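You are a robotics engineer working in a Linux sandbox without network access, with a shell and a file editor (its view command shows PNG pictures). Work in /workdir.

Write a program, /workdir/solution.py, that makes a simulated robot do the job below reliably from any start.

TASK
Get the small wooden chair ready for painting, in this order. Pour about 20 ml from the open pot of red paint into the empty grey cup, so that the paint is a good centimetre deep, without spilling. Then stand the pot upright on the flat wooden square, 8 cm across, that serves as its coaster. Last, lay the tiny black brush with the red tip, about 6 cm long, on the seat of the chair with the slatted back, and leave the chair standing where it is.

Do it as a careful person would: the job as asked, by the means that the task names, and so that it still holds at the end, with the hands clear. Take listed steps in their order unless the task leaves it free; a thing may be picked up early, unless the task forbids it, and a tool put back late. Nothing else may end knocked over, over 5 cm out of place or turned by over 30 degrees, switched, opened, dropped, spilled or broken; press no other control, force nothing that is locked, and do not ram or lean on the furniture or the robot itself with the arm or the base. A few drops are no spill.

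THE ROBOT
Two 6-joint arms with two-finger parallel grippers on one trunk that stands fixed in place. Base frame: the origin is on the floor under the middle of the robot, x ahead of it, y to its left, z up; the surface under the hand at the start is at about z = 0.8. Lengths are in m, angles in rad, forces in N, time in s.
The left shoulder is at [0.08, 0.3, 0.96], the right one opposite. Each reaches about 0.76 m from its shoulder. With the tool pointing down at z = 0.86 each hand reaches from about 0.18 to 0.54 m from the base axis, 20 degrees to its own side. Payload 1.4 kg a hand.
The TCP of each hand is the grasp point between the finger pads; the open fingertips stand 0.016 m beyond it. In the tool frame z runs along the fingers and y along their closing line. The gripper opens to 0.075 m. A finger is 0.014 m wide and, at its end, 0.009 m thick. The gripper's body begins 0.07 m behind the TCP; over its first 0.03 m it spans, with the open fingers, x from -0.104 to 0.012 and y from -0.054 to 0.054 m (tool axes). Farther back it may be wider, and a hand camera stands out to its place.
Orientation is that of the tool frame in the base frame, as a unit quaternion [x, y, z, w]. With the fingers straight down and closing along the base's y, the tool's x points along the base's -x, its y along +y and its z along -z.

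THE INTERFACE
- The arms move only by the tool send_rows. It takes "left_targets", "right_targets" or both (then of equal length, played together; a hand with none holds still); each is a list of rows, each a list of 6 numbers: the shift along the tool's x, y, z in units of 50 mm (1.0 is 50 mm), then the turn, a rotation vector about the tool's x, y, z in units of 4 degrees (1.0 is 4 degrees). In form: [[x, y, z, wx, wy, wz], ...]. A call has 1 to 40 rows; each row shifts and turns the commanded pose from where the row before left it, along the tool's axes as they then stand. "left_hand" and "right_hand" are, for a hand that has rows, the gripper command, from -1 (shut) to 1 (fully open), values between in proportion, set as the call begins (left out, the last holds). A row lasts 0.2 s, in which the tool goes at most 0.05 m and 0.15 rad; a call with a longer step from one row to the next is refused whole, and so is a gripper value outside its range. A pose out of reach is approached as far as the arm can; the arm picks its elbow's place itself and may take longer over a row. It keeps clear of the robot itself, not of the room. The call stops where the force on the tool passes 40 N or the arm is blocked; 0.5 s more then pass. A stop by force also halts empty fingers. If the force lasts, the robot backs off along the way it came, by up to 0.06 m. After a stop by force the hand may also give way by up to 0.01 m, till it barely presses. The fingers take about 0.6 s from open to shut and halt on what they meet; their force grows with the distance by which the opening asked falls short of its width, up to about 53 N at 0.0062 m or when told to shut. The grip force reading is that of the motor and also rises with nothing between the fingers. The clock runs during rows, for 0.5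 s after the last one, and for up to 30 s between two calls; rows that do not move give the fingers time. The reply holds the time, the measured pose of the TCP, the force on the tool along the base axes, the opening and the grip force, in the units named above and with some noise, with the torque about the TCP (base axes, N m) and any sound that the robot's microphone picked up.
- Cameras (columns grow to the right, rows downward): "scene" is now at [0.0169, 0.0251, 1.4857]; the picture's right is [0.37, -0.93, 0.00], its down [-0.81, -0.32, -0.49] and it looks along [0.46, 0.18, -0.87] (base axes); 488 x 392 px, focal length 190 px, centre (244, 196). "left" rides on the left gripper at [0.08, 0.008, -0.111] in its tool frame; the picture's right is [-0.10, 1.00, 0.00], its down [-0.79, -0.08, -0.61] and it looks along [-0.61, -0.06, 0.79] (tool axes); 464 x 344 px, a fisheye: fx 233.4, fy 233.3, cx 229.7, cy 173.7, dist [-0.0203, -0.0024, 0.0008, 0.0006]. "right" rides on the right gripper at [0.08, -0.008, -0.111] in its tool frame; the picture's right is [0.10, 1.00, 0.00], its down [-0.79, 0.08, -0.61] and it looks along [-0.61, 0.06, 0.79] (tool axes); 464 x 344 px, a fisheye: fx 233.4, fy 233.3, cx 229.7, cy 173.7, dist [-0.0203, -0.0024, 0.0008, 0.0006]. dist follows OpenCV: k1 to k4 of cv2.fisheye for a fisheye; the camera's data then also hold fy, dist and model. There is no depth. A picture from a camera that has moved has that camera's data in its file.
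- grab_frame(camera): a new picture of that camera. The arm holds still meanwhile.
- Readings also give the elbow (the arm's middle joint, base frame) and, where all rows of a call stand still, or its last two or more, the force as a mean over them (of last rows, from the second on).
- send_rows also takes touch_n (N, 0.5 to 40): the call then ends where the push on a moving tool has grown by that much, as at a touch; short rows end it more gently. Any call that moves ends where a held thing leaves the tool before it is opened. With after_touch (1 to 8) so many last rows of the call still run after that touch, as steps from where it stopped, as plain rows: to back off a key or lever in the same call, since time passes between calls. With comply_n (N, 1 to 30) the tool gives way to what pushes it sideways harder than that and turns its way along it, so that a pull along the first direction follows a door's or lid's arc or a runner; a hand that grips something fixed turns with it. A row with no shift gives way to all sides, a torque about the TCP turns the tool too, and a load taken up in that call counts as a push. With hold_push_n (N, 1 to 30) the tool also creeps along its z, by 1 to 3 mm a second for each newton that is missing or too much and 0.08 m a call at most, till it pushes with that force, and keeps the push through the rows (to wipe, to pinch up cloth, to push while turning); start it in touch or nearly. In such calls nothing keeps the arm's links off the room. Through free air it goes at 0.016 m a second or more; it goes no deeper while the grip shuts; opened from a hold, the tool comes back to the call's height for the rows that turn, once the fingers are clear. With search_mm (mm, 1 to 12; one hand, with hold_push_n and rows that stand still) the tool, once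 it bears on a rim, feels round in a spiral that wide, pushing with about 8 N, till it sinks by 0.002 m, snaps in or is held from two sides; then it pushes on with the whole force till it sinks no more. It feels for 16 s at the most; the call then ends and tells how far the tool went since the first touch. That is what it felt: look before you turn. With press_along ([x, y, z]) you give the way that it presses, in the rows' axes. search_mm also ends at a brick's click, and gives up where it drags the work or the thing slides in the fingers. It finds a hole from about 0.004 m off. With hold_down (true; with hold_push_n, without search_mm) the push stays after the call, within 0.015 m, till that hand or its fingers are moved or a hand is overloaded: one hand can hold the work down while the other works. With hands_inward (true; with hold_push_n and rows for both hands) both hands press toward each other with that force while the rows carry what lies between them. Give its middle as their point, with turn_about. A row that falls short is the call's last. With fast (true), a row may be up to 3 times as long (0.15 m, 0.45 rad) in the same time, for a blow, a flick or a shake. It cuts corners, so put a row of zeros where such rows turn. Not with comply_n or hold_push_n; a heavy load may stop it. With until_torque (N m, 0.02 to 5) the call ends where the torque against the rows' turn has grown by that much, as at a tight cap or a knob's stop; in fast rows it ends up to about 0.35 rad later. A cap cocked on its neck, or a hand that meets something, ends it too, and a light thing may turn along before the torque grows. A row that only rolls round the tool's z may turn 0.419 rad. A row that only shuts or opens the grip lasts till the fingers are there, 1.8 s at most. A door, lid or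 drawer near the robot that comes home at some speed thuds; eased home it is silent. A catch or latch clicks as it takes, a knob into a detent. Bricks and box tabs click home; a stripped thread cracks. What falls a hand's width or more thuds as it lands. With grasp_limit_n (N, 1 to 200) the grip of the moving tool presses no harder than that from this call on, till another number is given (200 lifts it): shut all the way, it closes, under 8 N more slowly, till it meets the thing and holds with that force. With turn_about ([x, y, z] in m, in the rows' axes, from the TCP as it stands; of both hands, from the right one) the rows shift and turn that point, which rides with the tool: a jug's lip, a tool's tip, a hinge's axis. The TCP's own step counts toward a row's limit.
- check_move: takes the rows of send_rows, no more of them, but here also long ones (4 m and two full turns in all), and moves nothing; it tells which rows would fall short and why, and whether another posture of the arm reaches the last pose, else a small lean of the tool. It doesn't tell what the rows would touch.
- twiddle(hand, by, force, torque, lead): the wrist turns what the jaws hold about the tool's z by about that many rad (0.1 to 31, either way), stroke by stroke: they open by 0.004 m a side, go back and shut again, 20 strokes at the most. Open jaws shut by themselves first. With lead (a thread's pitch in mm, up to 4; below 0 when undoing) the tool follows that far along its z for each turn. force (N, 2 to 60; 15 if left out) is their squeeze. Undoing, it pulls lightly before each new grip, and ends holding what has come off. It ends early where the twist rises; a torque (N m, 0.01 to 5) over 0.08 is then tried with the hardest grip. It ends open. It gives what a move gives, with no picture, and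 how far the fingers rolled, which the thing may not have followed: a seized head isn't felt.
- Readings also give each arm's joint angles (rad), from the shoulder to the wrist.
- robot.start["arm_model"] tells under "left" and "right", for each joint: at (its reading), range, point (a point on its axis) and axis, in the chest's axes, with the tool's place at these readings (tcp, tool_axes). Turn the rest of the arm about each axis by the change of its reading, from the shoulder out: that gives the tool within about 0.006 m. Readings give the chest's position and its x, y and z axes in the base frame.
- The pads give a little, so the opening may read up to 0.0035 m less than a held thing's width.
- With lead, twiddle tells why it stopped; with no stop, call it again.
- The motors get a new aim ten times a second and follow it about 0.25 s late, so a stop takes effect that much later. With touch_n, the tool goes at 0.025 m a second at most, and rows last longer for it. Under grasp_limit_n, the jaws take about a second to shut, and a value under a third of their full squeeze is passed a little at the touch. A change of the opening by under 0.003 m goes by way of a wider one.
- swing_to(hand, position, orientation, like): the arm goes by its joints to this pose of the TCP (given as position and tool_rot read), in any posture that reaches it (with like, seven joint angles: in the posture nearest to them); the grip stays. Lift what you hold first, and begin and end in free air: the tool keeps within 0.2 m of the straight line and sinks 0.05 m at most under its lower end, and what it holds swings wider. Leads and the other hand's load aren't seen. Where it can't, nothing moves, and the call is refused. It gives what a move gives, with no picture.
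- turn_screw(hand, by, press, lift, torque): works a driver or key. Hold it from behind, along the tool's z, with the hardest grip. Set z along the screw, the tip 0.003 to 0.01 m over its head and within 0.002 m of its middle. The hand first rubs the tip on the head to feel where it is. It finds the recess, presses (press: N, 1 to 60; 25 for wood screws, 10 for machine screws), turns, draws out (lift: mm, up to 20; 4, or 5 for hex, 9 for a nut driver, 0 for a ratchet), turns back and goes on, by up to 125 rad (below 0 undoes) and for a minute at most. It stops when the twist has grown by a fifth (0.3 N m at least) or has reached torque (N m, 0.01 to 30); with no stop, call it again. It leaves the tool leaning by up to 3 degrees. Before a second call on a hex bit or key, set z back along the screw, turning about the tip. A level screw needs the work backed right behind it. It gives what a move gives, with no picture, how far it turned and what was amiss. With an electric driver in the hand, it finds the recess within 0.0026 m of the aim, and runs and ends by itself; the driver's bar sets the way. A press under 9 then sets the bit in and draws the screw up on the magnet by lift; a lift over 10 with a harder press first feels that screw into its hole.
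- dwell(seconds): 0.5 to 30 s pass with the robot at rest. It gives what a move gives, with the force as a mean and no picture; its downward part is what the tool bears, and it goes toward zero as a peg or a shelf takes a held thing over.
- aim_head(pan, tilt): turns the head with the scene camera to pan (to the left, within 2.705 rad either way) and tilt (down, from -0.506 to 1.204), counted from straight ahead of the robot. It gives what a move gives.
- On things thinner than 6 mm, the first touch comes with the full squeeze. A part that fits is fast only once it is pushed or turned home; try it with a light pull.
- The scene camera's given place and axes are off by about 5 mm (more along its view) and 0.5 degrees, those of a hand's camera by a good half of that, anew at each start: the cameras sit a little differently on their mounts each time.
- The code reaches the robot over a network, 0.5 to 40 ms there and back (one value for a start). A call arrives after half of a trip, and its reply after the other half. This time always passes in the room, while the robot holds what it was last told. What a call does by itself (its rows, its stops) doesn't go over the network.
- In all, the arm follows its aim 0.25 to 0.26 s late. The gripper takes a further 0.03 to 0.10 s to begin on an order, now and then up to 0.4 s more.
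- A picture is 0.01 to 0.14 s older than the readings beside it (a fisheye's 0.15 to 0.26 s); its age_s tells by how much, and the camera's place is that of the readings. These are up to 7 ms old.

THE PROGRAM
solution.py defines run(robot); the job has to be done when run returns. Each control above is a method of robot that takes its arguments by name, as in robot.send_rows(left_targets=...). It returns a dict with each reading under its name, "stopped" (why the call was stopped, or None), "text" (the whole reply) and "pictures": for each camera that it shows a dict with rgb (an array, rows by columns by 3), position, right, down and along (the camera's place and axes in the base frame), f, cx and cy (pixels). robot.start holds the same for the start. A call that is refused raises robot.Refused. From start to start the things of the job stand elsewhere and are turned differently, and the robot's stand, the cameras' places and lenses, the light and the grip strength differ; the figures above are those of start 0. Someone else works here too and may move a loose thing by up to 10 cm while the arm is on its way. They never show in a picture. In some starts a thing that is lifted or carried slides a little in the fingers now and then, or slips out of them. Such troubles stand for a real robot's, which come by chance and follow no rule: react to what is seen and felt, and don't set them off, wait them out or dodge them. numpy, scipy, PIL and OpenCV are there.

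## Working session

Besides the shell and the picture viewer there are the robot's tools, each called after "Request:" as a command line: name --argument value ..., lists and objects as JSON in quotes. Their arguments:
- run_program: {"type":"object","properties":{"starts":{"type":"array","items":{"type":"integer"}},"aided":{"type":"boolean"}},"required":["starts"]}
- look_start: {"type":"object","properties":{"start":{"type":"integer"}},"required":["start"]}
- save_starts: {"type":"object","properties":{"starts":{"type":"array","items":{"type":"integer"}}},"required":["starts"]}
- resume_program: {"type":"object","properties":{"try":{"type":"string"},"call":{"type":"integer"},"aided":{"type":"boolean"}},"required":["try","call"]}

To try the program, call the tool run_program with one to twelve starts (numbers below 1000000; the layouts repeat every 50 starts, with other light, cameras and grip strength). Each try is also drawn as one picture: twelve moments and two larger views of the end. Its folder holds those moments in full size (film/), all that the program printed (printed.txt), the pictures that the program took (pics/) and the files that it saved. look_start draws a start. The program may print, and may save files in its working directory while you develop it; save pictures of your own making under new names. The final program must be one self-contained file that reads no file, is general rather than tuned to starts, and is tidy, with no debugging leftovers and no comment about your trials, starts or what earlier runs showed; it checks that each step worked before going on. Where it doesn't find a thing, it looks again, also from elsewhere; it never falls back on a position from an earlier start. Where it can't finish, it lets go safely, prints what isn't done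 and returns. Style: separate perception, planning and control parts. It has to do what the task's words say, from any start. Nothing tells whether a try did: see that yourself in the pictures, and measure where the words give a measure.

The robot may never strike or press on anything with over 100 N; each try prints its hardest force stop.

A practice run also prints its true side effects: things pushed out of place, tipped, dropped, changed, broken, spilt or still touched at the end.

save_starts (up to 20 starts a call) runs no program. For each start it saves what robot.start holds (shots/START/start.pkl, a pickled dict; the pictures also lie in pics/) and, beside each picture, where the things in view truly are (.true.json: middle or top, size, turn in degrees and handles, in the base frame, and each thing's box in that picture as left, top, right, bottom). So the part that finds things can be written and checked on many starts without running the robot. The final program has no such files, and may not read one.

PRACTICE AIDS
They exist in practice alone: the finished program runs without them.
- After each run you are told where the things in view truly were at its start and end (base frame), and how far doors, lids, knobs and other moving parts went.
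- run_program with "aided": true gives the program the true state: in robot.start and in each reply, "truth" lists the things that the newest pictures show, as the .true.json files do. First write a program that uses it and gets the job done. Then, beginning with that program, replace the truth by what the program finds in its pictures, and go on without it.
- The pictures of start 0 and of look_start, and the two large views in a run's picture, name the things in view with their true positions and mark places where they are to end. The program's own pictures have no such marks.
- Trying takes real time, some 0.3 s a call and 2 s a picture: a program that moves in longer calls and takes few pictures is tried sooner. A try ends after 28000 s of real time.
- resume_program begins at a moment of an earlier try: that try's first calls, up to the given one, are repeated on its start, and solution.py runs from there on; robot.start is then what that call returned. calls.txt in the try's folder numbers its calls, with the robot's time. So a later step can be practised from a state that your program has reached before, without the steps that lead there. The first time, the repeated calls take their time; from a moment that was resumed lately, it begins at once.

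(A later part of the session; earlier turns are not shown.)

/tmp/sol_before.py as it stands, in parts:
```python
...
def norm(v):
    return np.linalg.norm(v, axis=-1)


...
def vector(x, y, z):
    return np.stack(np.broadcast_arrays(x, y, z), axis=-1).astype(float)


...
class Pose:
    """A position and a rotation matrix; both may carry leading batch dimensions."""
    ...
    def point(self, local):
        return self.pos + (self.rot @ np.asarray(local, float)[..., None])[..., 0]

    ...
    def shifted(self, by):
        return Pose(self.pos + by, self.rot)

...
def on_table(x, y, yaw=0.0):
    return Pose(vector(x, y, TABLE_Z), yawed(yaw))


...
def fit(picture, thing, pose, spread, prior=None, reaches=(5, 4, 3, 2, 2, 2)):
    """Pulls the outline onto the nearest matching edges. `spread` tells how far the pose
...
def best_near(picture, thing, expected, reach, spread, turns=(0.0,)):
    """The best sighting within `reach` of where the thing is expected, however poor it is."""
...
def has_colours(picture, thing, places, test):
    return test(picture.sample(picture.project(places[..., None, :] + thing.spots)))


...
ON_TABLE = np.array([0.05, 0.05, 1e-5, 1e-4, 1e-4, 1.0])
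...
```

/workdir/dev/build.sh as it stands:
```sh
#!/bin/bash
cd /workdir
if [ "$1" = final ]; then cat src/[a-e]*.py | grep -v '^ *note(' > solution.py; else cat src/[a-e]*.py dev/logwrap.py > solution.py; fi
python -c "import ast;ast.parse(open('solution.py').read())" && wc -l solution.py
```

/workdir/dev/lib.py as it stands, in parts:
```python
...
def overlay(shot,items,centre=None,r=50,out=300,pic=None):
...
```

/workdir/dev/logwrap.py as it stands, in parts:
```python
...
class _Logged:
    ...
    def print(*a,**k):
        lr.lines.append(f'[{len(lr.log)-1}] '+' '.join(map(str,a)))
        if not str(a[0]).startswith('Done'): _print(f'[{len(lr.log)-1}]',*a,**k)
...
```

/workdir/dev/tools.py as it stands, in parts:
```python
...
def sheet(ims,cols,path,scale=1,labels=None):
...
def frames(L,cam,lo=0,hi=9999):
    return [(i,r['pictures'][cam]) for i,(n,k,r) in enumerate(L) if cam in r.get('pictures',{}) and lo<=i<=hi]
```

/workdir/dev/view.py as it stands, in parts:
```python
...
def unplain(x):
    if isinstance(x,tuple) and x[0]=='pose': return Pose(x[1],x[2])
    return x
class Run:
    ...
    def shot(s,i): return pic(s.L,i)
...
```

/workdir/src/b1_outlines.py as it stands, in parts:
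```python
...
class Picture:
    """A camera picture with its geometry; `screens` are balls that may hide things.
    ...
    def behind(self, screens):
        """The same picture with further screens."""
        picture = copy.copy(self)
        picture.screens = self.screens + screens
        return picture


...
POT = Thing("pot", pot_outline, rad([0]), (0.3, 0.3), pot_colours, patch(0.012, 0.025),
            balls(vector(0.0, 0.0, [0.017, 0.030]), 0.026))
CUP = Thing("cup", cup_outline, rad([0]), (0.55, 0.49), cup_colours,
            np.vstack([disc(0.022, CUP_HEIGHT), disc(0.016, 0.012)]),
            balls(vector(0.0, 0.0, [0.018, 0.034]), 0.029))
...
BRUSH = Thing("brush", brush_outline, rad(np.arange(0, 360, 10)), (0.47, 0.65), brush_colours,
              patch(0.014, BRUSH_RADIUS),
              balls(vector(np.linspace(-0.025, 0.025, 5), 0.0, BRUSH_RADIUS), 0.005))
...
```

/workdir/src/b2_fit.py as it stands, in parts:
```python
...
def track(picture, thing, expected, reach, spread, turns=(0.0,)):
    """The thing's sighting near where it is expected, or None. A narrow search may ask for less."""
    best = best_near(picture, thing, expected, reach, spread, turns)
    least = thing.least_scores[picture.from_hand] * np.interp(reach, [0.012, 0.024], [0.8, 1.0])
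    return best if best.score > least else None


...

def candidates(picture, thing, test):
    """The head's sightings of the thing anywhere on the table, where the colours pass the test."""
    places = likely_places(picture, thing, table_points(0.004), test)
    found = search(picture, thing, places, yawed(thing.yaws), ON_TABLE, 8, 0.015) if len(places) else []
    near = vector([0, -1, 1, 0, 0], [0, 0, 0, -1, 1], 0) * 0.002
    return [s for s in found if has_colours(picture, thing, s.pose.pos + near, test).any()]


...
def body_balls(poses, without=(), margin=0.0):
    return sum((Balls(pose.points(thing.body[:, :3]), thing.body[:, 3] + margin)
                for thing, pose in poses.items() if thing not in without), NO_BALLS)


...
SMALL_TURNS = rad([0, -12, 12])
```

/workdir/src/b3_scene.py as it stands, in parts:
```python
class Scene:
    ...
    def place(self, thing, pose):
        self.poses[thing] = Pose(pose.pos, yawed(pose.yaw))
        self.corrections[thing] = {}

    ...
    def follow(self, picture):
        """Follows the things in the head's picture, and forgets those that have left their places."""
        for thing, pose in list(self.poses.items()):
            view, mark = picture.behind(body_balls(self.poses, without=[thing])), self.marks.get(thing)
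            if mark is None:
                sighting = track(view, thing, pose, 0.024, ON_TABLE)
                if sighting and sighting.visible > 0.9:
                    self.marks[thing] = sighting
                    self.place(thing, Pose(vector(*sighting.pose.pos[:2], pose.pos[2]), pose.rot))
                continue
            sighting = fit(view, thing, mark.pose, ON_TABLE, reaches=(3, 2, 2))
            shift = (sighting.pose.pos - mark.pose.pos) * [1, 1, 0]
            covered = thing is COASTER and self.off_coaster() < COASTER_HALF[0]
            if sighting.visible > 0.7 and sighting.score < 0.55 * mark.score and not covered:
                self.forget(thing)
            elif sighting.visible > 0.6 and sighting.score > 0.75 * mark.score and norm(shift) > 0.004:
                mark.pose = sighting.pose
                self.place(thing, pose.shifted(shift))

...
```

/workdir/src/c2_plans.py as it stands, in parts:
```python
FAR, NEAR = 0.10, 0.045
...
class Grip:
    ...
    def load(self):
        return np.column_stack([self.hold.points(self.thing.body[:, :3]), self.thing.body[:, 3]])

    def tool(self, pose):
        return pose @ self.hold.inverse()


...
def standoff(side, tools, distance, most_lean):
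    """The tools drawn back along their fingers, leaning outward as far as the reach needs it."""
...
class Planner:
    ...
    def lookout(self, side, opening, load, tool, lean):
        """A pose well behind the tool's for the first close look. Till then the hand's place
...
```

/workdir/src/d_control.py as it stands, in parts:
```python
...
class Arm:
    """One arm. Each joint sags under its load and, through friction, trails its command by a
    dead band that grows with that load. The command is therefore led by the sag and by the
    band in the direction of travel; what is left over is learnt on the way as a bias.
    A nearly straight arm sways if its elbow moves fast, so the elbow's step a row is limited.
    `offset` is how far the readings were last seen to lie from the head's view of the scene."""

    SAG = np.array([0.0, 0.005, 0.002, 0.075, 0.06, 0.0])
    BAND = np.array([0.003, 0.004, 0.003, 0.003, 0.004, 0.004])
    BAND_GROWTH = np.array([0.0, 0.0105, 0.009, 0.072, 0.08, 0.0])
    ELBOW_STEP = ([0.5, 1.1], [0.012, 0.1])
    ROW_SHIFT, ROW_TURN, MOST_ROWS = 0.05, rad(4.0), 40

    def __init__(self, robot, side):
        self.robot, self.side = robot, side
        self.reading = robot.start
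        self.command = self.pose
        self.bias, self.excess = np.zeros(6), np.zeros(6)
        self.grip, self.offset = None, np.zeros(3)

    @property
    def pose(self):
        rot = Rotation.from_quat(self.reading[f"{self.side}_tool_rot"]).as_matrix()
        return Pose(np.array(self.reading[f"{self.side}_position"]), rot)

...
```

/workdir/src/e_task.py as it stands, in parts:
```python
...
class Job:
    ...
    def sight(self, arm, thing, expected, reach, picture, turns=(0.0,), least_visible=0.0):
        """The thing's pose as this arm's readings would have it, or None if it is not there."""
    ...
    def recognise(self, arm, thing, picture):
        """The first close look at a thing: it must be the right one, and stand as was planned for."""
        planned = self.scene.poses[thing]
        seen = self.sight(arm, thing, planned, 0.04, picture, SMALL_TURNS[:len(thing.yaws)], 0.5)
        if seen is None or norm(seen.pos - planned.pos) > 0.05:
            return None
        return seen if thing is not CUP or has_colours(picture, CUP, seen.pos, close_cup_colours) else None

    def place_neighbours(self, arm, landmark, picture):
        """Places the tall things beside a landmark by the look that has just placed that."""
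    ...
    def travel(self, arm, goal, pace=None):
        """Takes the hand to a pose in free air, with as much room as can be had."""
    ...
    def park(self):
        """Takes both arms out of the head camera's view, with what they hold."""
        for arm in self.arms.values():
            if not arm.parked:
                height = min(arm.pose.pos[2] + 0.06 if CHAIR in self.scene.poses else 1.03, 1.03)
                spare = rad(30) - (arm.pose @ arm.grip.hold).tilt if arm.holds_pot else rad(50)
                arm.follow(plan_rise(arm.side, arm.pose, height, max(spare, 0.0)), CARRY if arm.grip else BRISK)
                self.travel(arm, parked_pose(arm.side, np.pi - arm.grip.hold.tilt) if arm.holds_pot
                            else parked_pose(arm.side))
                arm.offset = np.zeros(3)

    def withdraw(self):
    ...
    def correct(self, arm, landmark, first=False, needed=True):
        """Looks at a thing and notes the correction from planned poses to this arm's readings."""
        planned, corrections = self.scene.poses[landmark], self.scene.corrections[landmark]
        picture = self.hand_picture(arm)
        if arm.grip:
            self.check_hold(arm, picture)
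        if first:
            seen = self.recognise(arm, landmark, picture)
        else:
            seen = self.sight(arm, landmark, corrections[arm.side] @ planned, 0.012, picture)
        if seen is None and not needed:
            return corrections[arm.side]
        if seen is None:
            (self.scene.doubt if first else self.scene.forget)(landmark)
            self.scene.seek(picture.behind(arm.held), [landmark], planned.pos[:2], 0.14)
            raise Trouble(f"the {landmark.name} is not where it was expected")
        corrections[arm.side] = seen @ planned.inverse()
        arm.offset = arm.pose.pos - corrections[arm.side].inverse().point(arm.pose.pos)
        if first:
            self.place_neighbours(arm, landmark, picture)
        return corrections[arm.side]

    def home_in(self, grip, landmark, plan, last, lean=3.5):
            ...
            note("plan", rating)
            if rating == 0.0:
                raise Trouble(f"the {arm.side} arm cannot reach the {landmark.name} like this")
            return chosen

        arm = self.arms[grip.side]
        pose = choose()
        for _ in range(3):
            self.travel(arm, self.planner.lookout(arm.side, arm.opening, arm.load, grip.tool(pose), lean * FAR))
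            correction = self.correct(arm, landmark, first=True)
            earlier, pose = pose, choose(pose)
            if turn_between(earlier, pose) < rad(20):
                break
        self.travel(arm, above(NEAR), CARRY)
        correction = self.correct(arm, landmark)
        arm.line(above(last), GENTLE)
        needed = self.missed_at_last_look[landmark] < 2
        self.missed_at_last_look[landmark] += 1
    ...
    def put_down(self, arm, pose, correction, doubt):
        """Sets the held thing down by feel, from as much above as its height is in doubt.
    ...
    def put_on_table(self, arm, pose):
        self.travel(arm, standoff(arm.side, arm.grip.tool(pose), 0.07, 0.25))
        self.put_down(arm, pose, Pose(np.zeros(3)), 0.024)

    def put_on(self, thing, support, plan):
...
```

```bash
cd /workdir; cat > dev/y.py <<'E'
from dev.view import *
R=Run('029_start214'); tiles=[]
for i in [j for j,_ in frames(R.L,'scene',55,135)]:
    sh=R.shot(i); P=Picture(sh)
    a=fit(P,CUP,on_table(.623,.1),ON_TABLE,reaches=(3,2,2)); b=fit(P,CUP,on_table(.613,.048),ON_TABLE,reaches=(3,2,2)); c=best_near(P,CUP,on_table(.66,.071),.024,ON_TABLE)
    print(i,[(s.pose.pos[:2].round(3),round(s.score,2),round(s.visible,2),bool(has_colours(P,CUP,s.pose.pos,cup_colours))) for s in (a,b,c)])
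    tiles+=[overlay(sh,[],on_table(.62,.08).pos,40,320,P),overlay(sh,[(CUP,a.pose),(CUP,b.pose),(CUP,c.pose)],on_table(.62,.08).pos,40,320,P)]
sheet(tiles[:8],4,'pics/a.png')
# does an arm's earlier error predict the next one?
rows=[]
for d in sorted(glob.glob('runs/02[0-9]*')):
    N=pickle.load(open(d+'/notes.pkl','rb')); hist={'left':[],'right':[]}; armed=False; last=None
    for i,k,a in N:
        if k=='fetch': last=None
        if k=='plan' and last is None: armed=True
        if k=='sight' and armed:
            armed=False; last=a[0]
            if a[2] is None: continue
            m=MODELS[a[0]]; v=unplain(a[2][1]).point(m.middle)-unplain(a[1]).point(m.middle); side=a[3][1]; other='left' if side=='right' else 'right'
            rows.append((v,np.mean(hist[side],0) if hist[side] else None,np.mean(hist[other],0) if hist[other] else None,d[5:],i)); hist[side].append(v)
        if k=='hold' and last in('pot',) and a[0]=='pot' and not armed: last=None
        if k=='plan' and last=='brush' and i>0 and any(kk=='moved' for ii,kk,_ in N if ii==i) : last=None; armed=True
S=[r for r in rows if r[1] is not None]; O=[r for r in rows if r[1] is None and r[2] is not None]
print(len(rows),len(S),len(O))
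for al in (0,.5,.75,1): print(al,'same',np.percentile([1000*norm(r[0]-al*r[1]) for r in S],[50,90,97,100]).round(),'other',np.percentile([1000*norm(r[0]-al*r[2]) for r in O],[50,90,97,100]).round())
print('first',np.percentile([1000*norm(r[0]) for r in rows if r[1] is None],[50,90,97,100]).round())
print([(r[3],r[4],(r[0]*1000).round().tolist()) for r in rows if norm(r[0])>.034])
E
python -m dev.y
```

```text
59 [(array([0.624, 0.104]), np.float64(0.55), np.float64(1.0), False), (array([0.613, 0.05 ]), np.float64(0.62), np.float64(1.0), False), (array([0.687, 0.081]), np.float64(0.42), np.float64(1.0), True)]
80 [(array([0.623, 0.1  ]), np.float64(0.76), np.float64(1.0), True), (array([0.612, 0.049]), np.float64(0.69), np.float64(1.0), False), (array([0.613, 0.048]), np.float64(0.71), np.float64(1.0), False)]
129 [(array([0.622, 0.106]), np.float64(0.61), np.float64(1.0), False), (array([0.612, 0.047]), np.float64(0.69), np.float64(1.0), False), (array([0.688, 0.091]), np.float64(0.51), np.float64(1.0), True)]
130 [(array([0.622, 0.106]), np.float64(0.62), np.float64(1.0), False), (array([0.612, 0.047]), np.float64(0.7), np.float64(1.0), False), (array([0.688, 0.091]), np.float64(0.5), np.float64(1.0), True)]
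346 246 49
0 same [14. 27. 35. 55.] other [12. 24. 29. 40.]
0.5 same [10. 20. 31. 69.] other [13. 23. 30. 31.]
0.75 same [ 9. 18. 33. 77.] other [15. 24. 28. 31.]
1 same [ 9. 21. 31. 84.] other [17. 26. 30. 32.]
first [12. 23. 30. 55.]
[('022_start13', 24, [-3.0, -18.0, -30.0]), ('025_start56', 107, [25.0, -20.0, 13.0]), ('025_start56', 188, [-42.0, -20.0, -0.0]), ('025_start61', 13, [-39.0, 39.0, 1.0]), ('025_start61', 35, [-15.0, 52.0, 2.0]), ('025_start61', 77, [19.0, -51.0, 2.0]), ('029_start213', 24, [-13.0, -13.0, -35.0]), ('029_start214', 46, [20.0, -34.0, 7.0]), ('029_start214', 57, [33.0, -29.0, 23.0]), ('029_start214', 94, [37.0, 21.0, 20.0]), ('029_start214', 191, [24.0, -21.0, 10.0]), ('029_start214', 208, [33.0, -18.0, 23.0])]
```

View /workdir/pics/a.png

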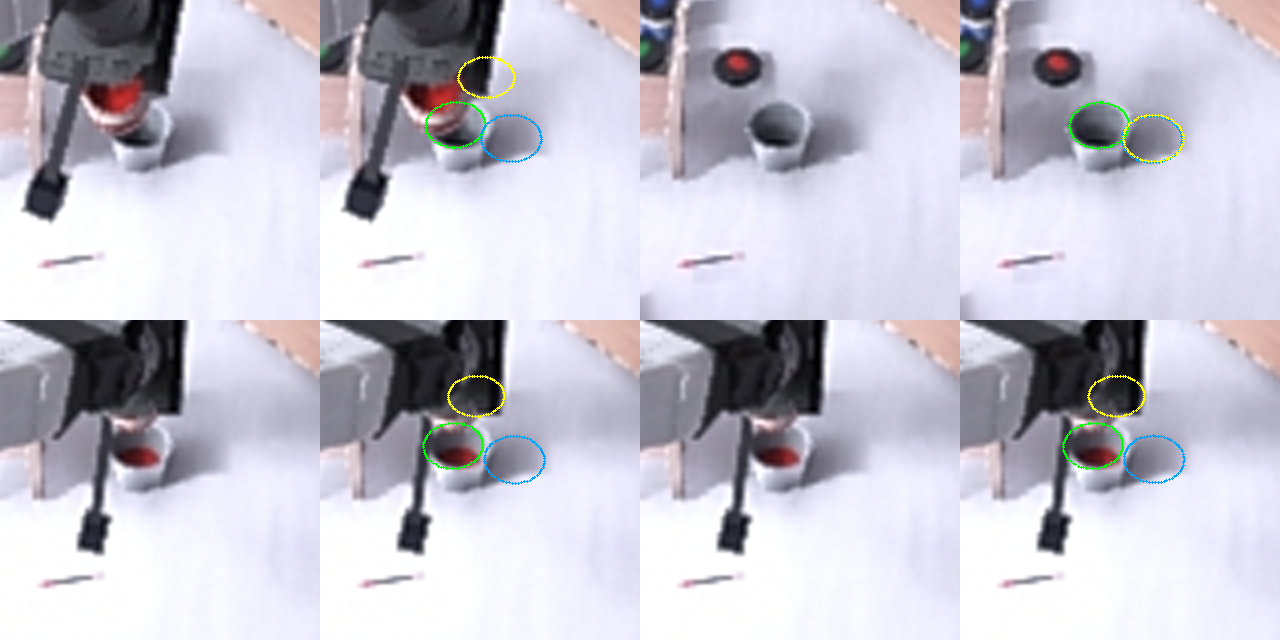

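```bash
cd /workdir; cat > dev/x.py <<'E'
from dev.ed import *
sub('b2_fit.py','''def candidates(picture, thing, test):
''','''def coloured_right(picture, thing, sighting, test):
    near = vector([0, -1, 1, 0, 0], [0, 0, 0, -1, 1], 0) * 0.002
    return has_colours(picture, thing, sighting.pose.pos + near, test).any()


def candidates(picture, thing, test):
''')
sub('b2_fit.py','''    near = vector([0, -1, 1, 0, 0], [0, 0, 0, -1, 1], 0) * 0.002
    return [s for s in found if has_colours(picture, thing, s.pose.pos + near, test).any()]
''','''    return [sighting for sighting in found if coloured_right(picture, thing, sighting, test)]
''')
sub('b3_scene.py','''                sighting = track(view, thing, pose, 0.024, ON_TABLE)
                if sighting and sighting.visible > 0.9:
''','''                sighting = track(view, thing, pose, 0.024 if thing is BRUSH else 0.036, ON_TABLE)
                if sighting and sighting.visible > 0.9 and coloured_right(view, thing, sighting, self.tests[thing]):
''')
sub('d_control.py','''    `offset` is how far the readings were last seen to lie from the head's view of the scene."""
''','''    `offset` is how far the readings were last seen to lie from the head's view of the scene,
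    and `usual_offset` is how far they may be expected to at the next place."""
''')
sub('d_control.py','''        self.grip, self.offset = None, np.zeros(3)
''','''        self.offset, self.usual_offset = np.zeros(3), np.zeros(3)
        self.grip = None
''')
sub('e_task.py','''        planned = self.scene.poses[thing]
        seen = self.sight(arm, thing, planned, 0.04, picture, SMALL_TURNS[:len(thing.yaws)], 0.5)
        if seen is None or norm(seen.pos - planned.pos) > 0.05:
''','''        expected = self.scene.poses[thing].shifted(arm.usual_offset)
        seen = self.sight(arm, thing, expected, 0.04, picture, SMALL_TURNS[:len(thing.yaws)], 0.5)
        if seen is None or norm(seen.pos - expected.pos) > 0.05:
''')
sub('e_task.py','''                arm.offset = np.zeros(3)
''','''                arm.offset = arm.usual_offset
''')
sub('e_task.py','''        if first:
            self.place_neighbours(arm, landmark, picture)
''','''        if first:
            arm.usual_offset = (arm.usual_offset + seen.point(landmark.middle) - planned.point(landmark.middle)) / 2
            self.place_neighbours(arm, landmark, picture)
''')
sub('e_task.py','''            self.travel(arm, self.planner.lookout(arm.side, arm.opening, arm.load, grip.tool(pose), lean * FAR))
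''','''            lookout = self.planner.lookout(arm.side, arm.opening, arm.load, grip.tool(pose), lean * FAR)
            self.travel(arm, lookout.shifted(arm.usual_offset))
''')
sub('e_task.py','''        self.travel(arm, standoff(arm.side, arm.grip.tool(pose), 0.07, 0.25))
        self.put_down(arm, pose, Pose(np.zeros(3)), 0.024)
''','''        correction = Pose(arm.usual_offset * [1, 1, 0])
        self.travel(arm, standoff(arm.side, arm.grip.tool(correction @ pose), 0.07, 0.25))
        self.put_down(arm, pose, correction, 0.024)
''')
E
python -m dev.x; dev/build.sh; cat > dev/y.py <<'E'
from dev.view import *
import multiprocessing as mp
def job(name):
    # head tracking of the pot after it has been put down: old and new reach, with the colour test
    R=Run(name); out=[]; prev=None
    for i,k,a in R.N:
        if k!='scene': continue
        sc={MODELS[n]:unplain(p) for n,p in a[0].items()}
        if prev is not None and POT in sc and POT not in prev or prev is not None and POT in sc and norm(sc[POT].pos-prev[POT].pos)>.02:
            j=frames(R.L,'scene',0,i)[-1][0]; P=Picture(R.shot(j)).behind(body_balls(sc,without=[POT]))
            for d in ([0,0,0],[.03,-.025,0]):
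                s=track(P,POT,sc[POT].shifted(np.array(d)),.036,ON_TABLE)
                out.append((name,i,d[0],None if s is None else (round(1000*norm(s.pose.pos-sc[POT].pos)),round(s.score,2),round(s.visible,2),bool(coloured_right(P,POT,s,POT.colours)))))
        prev=sc
    return out
if __name__=='__main__':
    O=sum(mp.Pool(2).map(job,[d[5:] for d in sorted(glob.glob('runs/02[6-9]*'))]),[]); print(len(O),[o for o in O if o[3] is None or o[3][0]>3 or not o[3][3]])
    R=Run('029_start214'); P=Picture(R.shot(80)); s=track(P,CUP,on_table(.66,.071),.036,ON_TABLE); print(s.pose.pos,s.score,coloured_right(P,CUP,s,cup_colours))
E
export OMP_NUM_THREADS=1 OPENBLAS_NUM_THREADS=1; time python -m dev.y
```

```text
2085 solution.py
132 [('026_start24', 83, 0, None), ('026_start24', 83, 0.03, None), ('027_start30', 84, 0, None), ('027_start30', 84, 0.03, None), ('029_start219', 122, 0, None), ('029_start219', 122, 0.03, None), ('029_start226', 79, 0, None), ('029_start226', 79, 0.03, None)]
[0.623 0.1   0.8  ] 0.7517100133203142 True
real	0m46.624s
user	1m18.089s
sys	0m3.135s
```

Request:
run_program --starts '[214,202,203,205,206,207,208,211,212,216,217,221]'

```text
start 214: the program ran to its end; ended at 455 s after 191 calls; force stops 0; side effects: none; picture: runs/030_start214/film.png
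truly, at the start (base frame, m): pot of red paint middle [0.495, -0.119, 0.823], turned 135.0 degrees; paint mixing cup middle [0.639, 0.091, 0.823], turned 57.0 degrees; seat blank middle [0.686, -0.279, 0.804], turned 140.0 degrees; stubby brush middle [0.518, 0.136, 0.802], turned 106.0 degrees; small wooden chair middle [0.629, 0.213, 0.885], turned 10.0 degrees; rinsing glass middle [0.715, 0.355, 0.846], turned 180.0 degrees; lid of the green paint middle [0.72, 0.245, 0.845], turned 180.0 degrees; pot of green paint middle [0.72, 0.245, 0.823], turned 180.0 degrees; lid of the red paint middle [0.75, 0.15, 0.806], turned -180.0 degrees; model table middle [0.76, 0.475, 0.85], turned 172.0 degrees; lid of the blue paint middle [0.8, 0.245, 0.845], turned 180.0 degrees; pot of blue paint middle [0.8, 0.245, 0.823], turned 180.0 degrees
truly, at the end (base frame, m): pot of red paint middle [0.683, -0.277, 0.832], turned 74.0 degrees; paint mixing cup middle [0.639, 0.091, 0.823], turned 57.0 degrees; seat blank middle [0.687, -0.279, 0.804], turned 139.0 degrees; stubby brush middle [0.622, 0.233, 0.873], turned 159.0 degrees; small wooden chair middle [0.63, 0.213, 0.885], turned 10.0 degrees
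truly, parts that move: teach arm fore link turns from 0 (shut) to 100 (open) degrees: 0 at the start, 0 to 0 on the way, 0 at the end; teach arm upper link turns from 0 (shut) to 60 (open) degrees: -0 at the start, -0 to -0 on the way, -0 at the end; teach arm hand turns from 0 (shut) to 110 (open) degrees: 0 at the start, 0 to 0 on the way, 0 at the end; turntable plate turns from 0 (shut) to 90 (open) degrees: 0 at the start, 0 to 0 on the way, 0 at the end

start 202: the program ran to its end; ended at 339 s after 152 calls; force stops 0; side effects: none; picture: runs/030_start202/film.png
truly, at the start (base frame, m): pot of red paint middle [0.403, -0.118, 0.823], turned 170.0 degrees; paint mixing cup middle [0.439, 0.0, 0.823], turned 91.0 degrees; seat blank middle [0.664, -0.064, 0.804], turned -99.0 degrees; stubby brush middle [0.401, 0.135, 0.802], turned -106.0 degrees; small wooden chair middle [0.523, 0.38, 0.885], turned 31.0 degrees; rinsing glass middle [0.665, 0.355, 0.846], turned 180.0 degrees; lid of the green paint middle [0.67, 0.245, 0.845], turned 180.0 degrees; pot of green paint middle [0.67, 0.245, 0.823], turned 180.0 degrees; lid of the red paint middle [0.7, 0.15, 0.806], turned -180.0 degrees; model table middle [0.71, 0.475, 0.85], turned 172.0 degrees; lid of the blue paint middle [0.75, 0.245, 0.845], turned 180.0 degrees; pot of blue paint middle [0.75, 0.245, 0.823], turned 180.0 degrees; red art brush middle [0.825, 0.315, 0.805], turned 3.0 degrees
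truly, at the end (base frame, m): pot of red paint middle [0.667, -0.063, 0.832], turned -133.0 degrees; paint mixing cup middle [0.439, 0.0, 0.823], turned 90.0 degrees; seat blank middle [0.664, -0.064, 0.804], turned -99.0 degrees; stubby brush middle [0.523, 0.394, 0.873], turned -121.0 degrees; small wooden chair middle [0.523, 0.38, 0.885], turned 31.0 degrees
truly, parts that move: teach arm fore link turns from 0 (shut) to 100 (open) degrees: 0 at the start, 0 to 0 on the way, 0 at the end; teach arm hand turns from 0 (shut) to 110 (open) degrees: 0 at the start, 0 to 0 on the way, 0 at the end; teach arm upper link turns from 0 (shut) to 60 (open) degrees: -0 at the start, -0 to -0 on the way, -0 at the end; teach arm swivel turns from 0 (shut) to -45 (open) degrees: -0 at the start, -0 to -0 on the way, -0 at the end

start 203: the program ran to its end; ended at 459 s after 193 calls; force stops 0; side effects: none; picture: runs/030_start203/film.png
truly, at the start (base frame, m): pot of red paint middle [0.633, 0.085, 0.823], turned 52.0 degrees; paint mixing cup middle [0.45, 0.106, 0.823], turned 30.0 degrees; seat blank middle [0.597, -0.171, 0.804], turned -36.0 degrees; stubby brush middle [0.436, 0.247, 0.802], turned -180.0 degrees; small wooden chair middle [0.611, 0.241, 0.885], turned -160.0 degrees; lid of the green paint middle [0.72, 0.295, 0.845], turned 180.0 degrees; pot of green paint middle [0.72, 0.295, 0.823], turned 180.0 degrees; rinsing glass middle [0.715, 0.405, 0.846], turned 180.0 degrees; lid of the red paint middle [0.75, 0.2, 0.806], turned -180.0 degrees; lid of the blue paint middle [0.8, 0.295, 0.845], turned 180.0 degrees; pot of blue paint middle [0.8, 0.295, 0.823], turned 180.0 degrees; model table middle [0.76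, 0.525, 0.85], turned 172.0 degrees
truly, at the end (base frame, m): pot of red paint middle [0.591, -0.169, 0.832], turned 66.0 degrees; paint mixing cup middle [0.45, 0.106, 0.823], turned 30.0 degrees; seat blank middle [0.598, -0.171, 0.804], turned -36.0 degrees; stubby brush middle [0.609, 0.219, 0.873], turned -169.0 degrees; small wooden chair middle [0.615, 0.239, 0.885], turned -159.0 degrees
truly, parts that move: teach arm hand turns from 0 (shut) to 110 (open) degrees: 0 at the start, 0 to 0 on the way, 0 at the end; teach arm fore link turns from 0 (shut) to 100 (open) degrees: 0 at the start, 0 to 0 on the way, 0 at the end; teach arm upper link turns from 0 (shut) to 60 (open) degrees: -0 at the start, -0 to -0 on the way, -0 at the end

start 205: the program ran to its end; ended at 352 s after 158 calls; force stops 0; side effects: none; picture: runs/030_start205/film.png
truly, at the start (base frame, m): pot of red paint middle [0.546, -0.139, 0.823], turned -136.0 degrees; paint mixing cup middle [0.454, 0.065, 0.823], turned 1.0 degrees; seat blank middle [0.676, -0.161, 0.804], turned 63.0 degrees; stubby brush middle [0.36, -0.06, 0.802], turned -105.0 degrees; small wooden chair middle [0.406, 0.192, 0.885], turned 107.0 degrees; rinsing glass middle [0.665, 0.255, 0.846], turned 180.0 degrees; lid of the green paint middle [0.67, 0.145, 0.845], turned 180.0 degrees; pot of green paint middle [0.67, 0.145, 0.823], turned 180.0 degrees; model table middle [0.71, 0.375, 0.85], turned 172.0 degrees
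truly, at the end (base frame, m): pot of red paint middle [0.669, -0.158, 0.832], turned 46.0 degrees; paint mixing cup middle [0.454, 0.065, 0.823], turned 1.0 degrees; seat blank middle [0.676, -0.161, 0.804], turned 63.0 degrees; stubby brush middle [0.391, 0.185, 0.873], turned -52.0 degrees; small wooden chair middle [0.405, 0.192, 0.885], turned 108.0 degrees
truly, parts that move: teach arm fore link turns from 0 (shut) to 100 (open) degrees: 0 at the start, 0 to 0 on the way, 0 at the end; teach arm hand turns from 0 (shut) to 110 (open) degrees: 0 at the start, 0 to 0 on the way, 0 at the end; teach arm upper link turns from 0 (shut) to 60 (open) degrees: -0 at the start, -0 to -0 on the way, -0 at the end; teach arm swivel turns from 0 (shut) to -45 (open) degrees: -0 at the start, -0 to -0 on the way, -0 at the end

start 206: the program ran to its end; ended at 375 s after 155 calls; force stops 0; side effects: none; picture: runs/030_start206/film.png
truly, at the start (base frame, m): pot of red paint middle [0.435, 0.036, 0.823], turned -107.0 degrees; paint mixing cup middle [0.565, 0.128, 0.823], turned -64.0 degrees; seat blank middle [0.604, -0.043, 0.804], turned 67.0 degrees; stubby brush middle [0.358, 0.095, 0.802], turned -134.0 degrees; small wooden chair middle [0.438, 0.276, 0.885], turned 160.0 degrees; rinsing glass middle [0.665, 0.355, 0.846], turned 180.0 degrees; lid of the green paint middle [0.67, 0.245, 0.845], turned 180.0 degrees; pot of green paint middle [0.67, 0.245, 0.823], turned 180.0 degrees; lid of the red paint middle [0.7, 0.15, 0.806], turned -180.0 degrees; model table middle [0.71, 0.475, 0.85], turned 172.0 degrees; lid of the blue paint middle [0.75, 0.245, 0.845], turned 180.0 degrees
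truly, at the end (base frame, m): pot of red paint middle [0.611, -0.042, 0.832], turned 8.0 degrees; paint mixing cup middle [0.565, 0.128, 0.823], turned -64.0 degrees; seat blank middle [0.605, -0.043, 0.804], turned 67.0 degrees; stubby brush middle [0.424, 0.252, 0.873], turned 131.0 degrees; small wooden chair middle [0.434, 0.272, 0.885], turned 161.0 degrees
truly, parts that move: teach arm fore link turns from 0 (shut) to 100 (open) degrees: 0 at the start, 0 to 0 on the way, 0 at the end; teach arm hand turns from 0 (shut) to 110 (open) degrees: 0 at the start, 0 to 0 on the way, 0 at the end; teach arm upper link turns from 0 (shut) to 60 (open) degrees: -0 at the start, -0 to -0 on the way, -0 at the end; teach arm swivel turns from 0 (shut) to -45 (open) degrees: -0 at the start, -0 to -0 on the way, -0 at the end

start 207: the program ran to its end; ended at 433 s after 184 calls; force stops 0; side effects: none; picture: runs/030_start207/film.png
truly, at the start (base frame, m): pot of red paint middle [0.601, -0.025, 0.823], turned -24.0 degrees; paint mixing cup middle [0.592, 0.065, 0.823], turned -178.0 degrees; seat blank middle [0.593, -0.138, 0.804], turned -169.0 degrees; stubby brush middle [0.505, 0.098, 0.802], turned -160.0 degrees; small wooden chair middle [0.531, 0.431, 0.885], turned -28.0 degrees; lid of the green paint middle [0.72, 0.295, 0.845], turned 180.0 degrees; pot of green paint middle [0.72, 0.295, 0.823], turned 180.0 degrees; rinsing glass middle [0.715, 0.405, 0.846], turned 180.0 degrees; lid of the red paint middle [0.75, 0.2, 0.806], turned -180.0 degrees; lid of the blue paint middle [0.8, 0.295, 0.845], turned 180.0 degrees; pot of blue paint middle [0.8, 0.295, 0.823], turned 180.0 degrees; model table middle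 [0.76, 0.525, 0.85], turned 172.0 degrees
truly, at the end (base frame, m): pot of red paint middle [0.598, -0.135, 0.832], turned -172.0 degrees; paint mixing cup middle [0.592, 0.065, 0.823], turned -178.0 degrees; seat blank middle [0.593, -0.138, 0.804], turned -169.0 degrees; stubby brush middle [0.536, 0.45, 0.873], turned 171.0 degrees; small wooden chair middle [0.532, 0.434, 0.885], turned -28.0 degrees
truly, parts that move: teach arm fore link turns from 0 (shut) to 100 (open) degrees: 0 at the start, 0 to 0 on the way, 0 at the end; teach arm hand turns from 0 (shut) to 110 (open) degrees: 0 at the start, 0 to 0 on the way, 0 at the end; teach arm upper link turns from 0 (shut) to 60 (open) degrees: -0 at the start, -0 to -0 on the way, -0 at the end; teach arm swivel turns from 0 (shut) to -45 (open) degrees: -0 at the start, -0 to -0 on the way, -0 at the end

start 208: the program ran to its end; ended at 363 s after 158 calls; force stops 0; side effects: none; picture: runs/030_start208/film.png
truly, at the start (base frame, m): pot of red paint middle [0.418, -0.129, 0.823], turned 80.0 degrees; paint mixing cup middle [0.46, 0.05, 0.823], turned -53.0 degrees; seat blank middle [0.67, -0.078, 0.804], turned -92.0 degrees; stubby brush middle [0.4, 0.229, 0.802], turned -18.0 degrees; small wooden chair middle [0.475, 0.388, 0.885], turned 44.0 degrees; rinsing glass middle [0.665, 0.355, 0.846], turned 180.0 degrees; lid of the green paint middle [0.67, 0.245, 0.845], turned 180.0 degrees; pot of green paint middle [0.67, 0.245, 0.823], turned 180.0 degrees; lid of the red paint middle [0.7, 0.15, 0.806], turned -180.0 degrees; model table middle [0.71, 0.475, 0.85], turned 172.0 degrees; lid of the blue paint middle [0.75, 0.245, 0.845], turned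 180.0 degrees
truly, at the end (base frame, m): pot of red paint middle [0.663, -0.076, 0.832], turned 82.0 degrees; paint mixing cup middle [0.46, 0.05, 0.823], turned -53.0 degrees; seat blank middle [0.67, -0.078, 0.804], turned -92.0 degrees; stubby brush middle [0.468, 0.397, 0.873], turned 24.0 degrees; small wooden chair middle [0.475, 0.388, 0.885], turned 44.0 degrees
truly, parts that move: teach arm fore link turns from 0 (shut) to 100 (open) degrees: 0 at the start, 0 to 0 on the way, 0 at the end; teach arm hand turns from 0 (shut) to 110 (open) degrees: 0 at the start, 0 to 0 on the way, 0 at the end; teach arm upper link turns from 0 (shut) to 60 (open) degrees: -0 at the start, -0 to -0 on the way, -0 at the end; teach arm swivel turns from 0 (shut) to -45 (open) degrees: -0 at the start, -0 to -0 on the way, -0 at the end

start 211: the program ran to its end; ended at 292 s after 120 calls; force stops 0; side effects: none; picture: runs/030_start211/film.png
truly, at the start (base frame, m): pot of red paint middle [0.51, -0.076, 0.823], turned 52.0 degrees; paint mixing cup middle [0.44, 0.015, 0.823], turned -53.0 degrees; seat blank middle [0.49, -0.223, 0.804], turned 129.0 degrees; small wooden chair middle [0.448, 0.338, 0.885], turned 119.0 degrees; rinsing glass middle [0.665, 0.305, 0.846], turned 180.0 degrees; lid of the green paint middle [0.67, 0.195, 0.845], turned 180.0 degrees; pot of green paint middle [0.67, 0.195, 0.823], turned 180.0 degrees; model table middle [0.71, 0.425, 0.85], turned 172.0 degrees; lid of the red paint middle [0.7, 0.1, 0.806], turned -180.0 degrees
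truly, at the end (base frame, m): pot of red paint middle [0.489, -0.219, 0.832], turned -127.0 degrees; paint mixing cup middle [0.44, 0.015, 0.823], turned -53.0 degrees; seat blank middle [0.49, -0.223, 0.804], turned 129.0 degrees; stubby brush middle [0.424, 0.326, 0.873], turned 87.0 degrees; small wooden chair middle [0.449, 0.338, 0.885], turned 119.0 degrees
truly, parts that move: teach arm fore link turns from 0 (shut) to 100 (open) degrees: 0 at the start, 0 to 0 on the way, 0 at the end

start 212: the program ran to its end; ended at 446 s after 190 calls; force stops 0; side effects: none; picture: runs/030_start212/film.png
truly, at the start (base frame, m): pot of red paint middle [0.633, -0.021, 0.823], turned -120.0 degrees; paint mixing cup middle [0.46, -0.007, 0.823], turned -167.0 degrees; seat blank middle [0.567, -0.256, 0.804], turned -148.0 degrees; stubby brush middle [0.61, 0.112, 0.802], turned 28.0 degrees; small wooden chair middle [0.544, 0.333, 0.885], turned 111.0 degrees; rinsing glass middle [0.715, 0.305, 0.846], turned 180.0 degrees; lid of the green paint middle [0.72, 0.195, 0.845], turned 180.0 degrees; pot of green paint middle [0.72, 0.195, 0.823], turned 180.0 degrees; model table middle [0.76, 0.425, 0.85], turned 172.0 degrees; lid of the red paint middle [0.75, 0.1, 0.806], turned -180.0 degrees; lid of the blue paint middle [0.8, 0.195, 0.845], turned 180.0 degrees; pot of blue paint middle [0.8, 0.195, 0.823], turned 180.0 degrees
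truly, at the end (base frame, m): pot of red paint middle [0.575, -0.253, 0.832], turned 52.0 degrees; paint mixing cup middle [0.46, -0.007, 0.823], turned -167.0 degrees; seat blank middle [0.569, -0.256, 0.804], turned -149.0 degrees; stubby brush middle [0.522, 0.328, 0.873], turned -37.0 degrees; small wooden chair middle [0.544, 0.333, 0.885], turned 111.0 degrees
truly, parts that move: teach arm hand turns from 0 (shut) to 110 (open) degrees: 0 at the start, 0 to 0 on the way, 0 at the end; teach arm fore link turns from 0 (shut) to 100 (open) degrees: 0 at the start, 0 to 0 on the way, 0 at the end; teach arm upper link turns from 0 (shut) to 60 (open) degrees: -0 at the start, -0 to -0 on the way, -0 at the end; teach arm swivel turns from 0 (shut) to -45 (open) degrees: -0 at the start, -0 to -0 on the way, -0 at the end

start 216: the program ran to its end; ended at 287 s after 116 calls; force stops 0; side effects: none; picture: runs/030_start216/film.png
truly, at the start (base frame, m): pot of red paint middle [0.432, -0.087, 0.823], turned 6.0 degrees; paint mixing cup middle [0.556, -0.021, 0.823], turned -55.0 degrees; seat blank middle [0.538, -0.187, 0.804], turned 61.0 degrees; stubby brush middle [0.424, -0.003, 0.802], turned -62.0 degrees; small wooden chair middle [0.409, 0.211, 0.885], turned 179.0 degrees; rinsing glass middle [0.665, 0.305, 0.846], turned 180.0 degrees; lid of the green paint middle [0.67, 0.195, 0.845], turned 180.0 degrees; pot of green paint middle [0.67, 0.195, 0.823], turned 180.0 degrees; model table middle [0.71, 0.425, 0.85], turned 172.0 degrees; lid of the blue paint middle [0.75, 0.195, 0.845], turned 180.0 degrees; pot of blue paint middle [0.75, 0.195, 0.823], turned 180.0 degrees; lid of the red paint middle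 [0.7, 0.1, 0.806], turned -180.0 degrees; red art brush middle [0.825, 0.265, 0.805], turned 3.0 degrees; blue art brush middle [0.83, 0.305, 0.805], turned -3.0 degrees; beeswax block middle [0.675, 0.64, 0.811], turned -85.0 degrees; model stool middle [0.88, 0.39, 0.837], turned -168.0 degrees
truly, at the end (base frame, m): pot of red paint middle [0.535, -0.188, 0.832], turned -3.0 degrees; paint mixing cup middle [0.556, -0.021, 0.823], turned -55.0 degrees; seat blank middle [0.538, -0.187, 0.804], turned 61.0 degrees; stubby brush middle [0.41, 0.191, 0.873], turned 16.0 degrees; small wooden chair middle [0.409, 0.211, 0.885], turned 179.0 degrees
truly, parts that move: teach arm fore link turns from 0 (shut) to 100 (open) degrees: 0 at the start, 0 to 0 on the way, 0 at the end; teach arm upper link turns from 0 (shut) to 60 (open) degrees: -0 at the start, -0 to -0 on the way, -0 at the end; teach arm hand turns from 0 (shut) to 110 (open) degrees: 0 at the start, 0 to 0 on the way, 0 at the end

start 217: the program ran to its end; ended at 379 s after 153 calls; force stops 0; side effects: none; picture: runs/030_start217/film.png
truly, at the start (base frame, m): pot of red paint middle [0.54, -0.147, 0.823], turned 134.0 degrees; paint mixing cup middle [0.646, 0.031, 0.823], turned 160.0 degrees; seat blank middle [0.595, -0.301, 0.804], turned -62.0 degrees; stubby brush middle [0.429, 0.052, 0.802], turned -36.0 degrees; small wooden chair middle [0.526, 0.257, 0.885], turned -49.0 degrees; rinsing glass middle [0.715, 0.305, 0.846], turned 180.0 degrees; lid of the green paint middle [0.72, 0.195, 0.845], turned 180.0 degrees; pot of green paint middle [0.72, 0.195, 0.823], turned 180.0 degrees
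truly, at the end (base frame, m): pot of red paint middle [0.594, -0.302, 0.832], turned 126.0 degrees; paint mixing cup middle [0.646, 0.031, 0.823], turned 159.0 degrees; seat blank middle [0.595, -0.301, 0.804], turned -62.0 degrees; stubby brush middle [0.545, 0.27, 0.873], turned -79.0 degrees; small wooden chair middle [0.526, 0.257, 0.885], turned -49.0 degrees
truly, parts that move: teach arm fore link turns from 0 (shut) to 100 (open) degrees: 0 at the start, 0 to 0 on the way, 0 at the end; teach arm upper link turns from 0 (shut) to 60 (open) degrees: -0 at the start, -0 to -0 on the way, -0 at the end; teach arm hand turns from 0 (shut) to 110 (open) degrees: 0 at the start, 0 to 0 on the way, 0 at the end
[21] Trying again: the right arm stopped: stopped in row 7 (right hand): the held thing left the tool; the commanded pose is now the measured one.
[38] Trying again: the right arm stopped: stopped in row 7 (right hand): the held thing left the tool; the commanded pose is now the measured one.

start 221: the program ran to its end; ended at 374 s after 155 calls; force stops 0; side effects: none; picture: runs/030_start221/film.png
truly, at the start (base frame, m): pot of red paint middle [0.438, 0.01, 0.823], turned 164.0 degrees; paint mixing cup middle [0.428, 0.153, 0.823], turned -130.0 degrees; seat blank middle [0.629, 0.013, 0.804], turned -49.0 degrees; stubby brush middle [0.462, 0.238, 0.802], turned -156.0 degrees; small wooden chair middle [0.562, 0.234, 0.885], turned 147.0 degrees; lid of the green paint middle [0.67, 0.295, 0.845], turned 180.0 degrees; pot of green paint middle [0.67, 0.295, 0.823], turned 180.0 degrees; rinsing glass middle [0.665, 0.405, 0.846], turned 180.0 degrees; lid of the red paint middle [0.7, 0.2, 0.806], turned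 -180.0 degrees; lid of the blue paint middle [0.75, 0.295, 0.845], turned 180.0 degrees; pot of blue paint middle [0.75, 0.295, 0.823], turned 180.0 degrees; model table middle [0.71, 0.525, 0.85], turned 172.0 degrees
truly, at the end (base frame, m): pot of red paint middle [0.636, 0.011, 0.832], turned 160.0 degrees; paint mixing cup middle [0.428, 0.153, 0.823], turned -130.0 degrees; seat blank middle [0.631, 0.012, 0.804], turned -49.0 degrees; stubby brush middle [0.55, 0.22, 0.873], turned 178.0 degrees; small wooden chair middle [0.563, 0.231, 0.885], turned 147.0 degrees
truly, parts that move: teach arm fore link turns from 0 (shut) to 100 (open) degrees: 0 at the start, 0 to 0 on the way, 0 at the end; teach arm hand turns from 0 (shut) to 110 (open) degrees: 0 at the start, 0 to 0 on the way, 0 at the end; teach arm upper link turns from 0 (shut) to 60 (open) degrees: -0 at the start, -0 to -0 on the way, -0 at the end; teach arm swivel turns from 0 (shut) to -45 (open) degrees: -0 at the start, -0 to -0 on the way, -0 at the end
```

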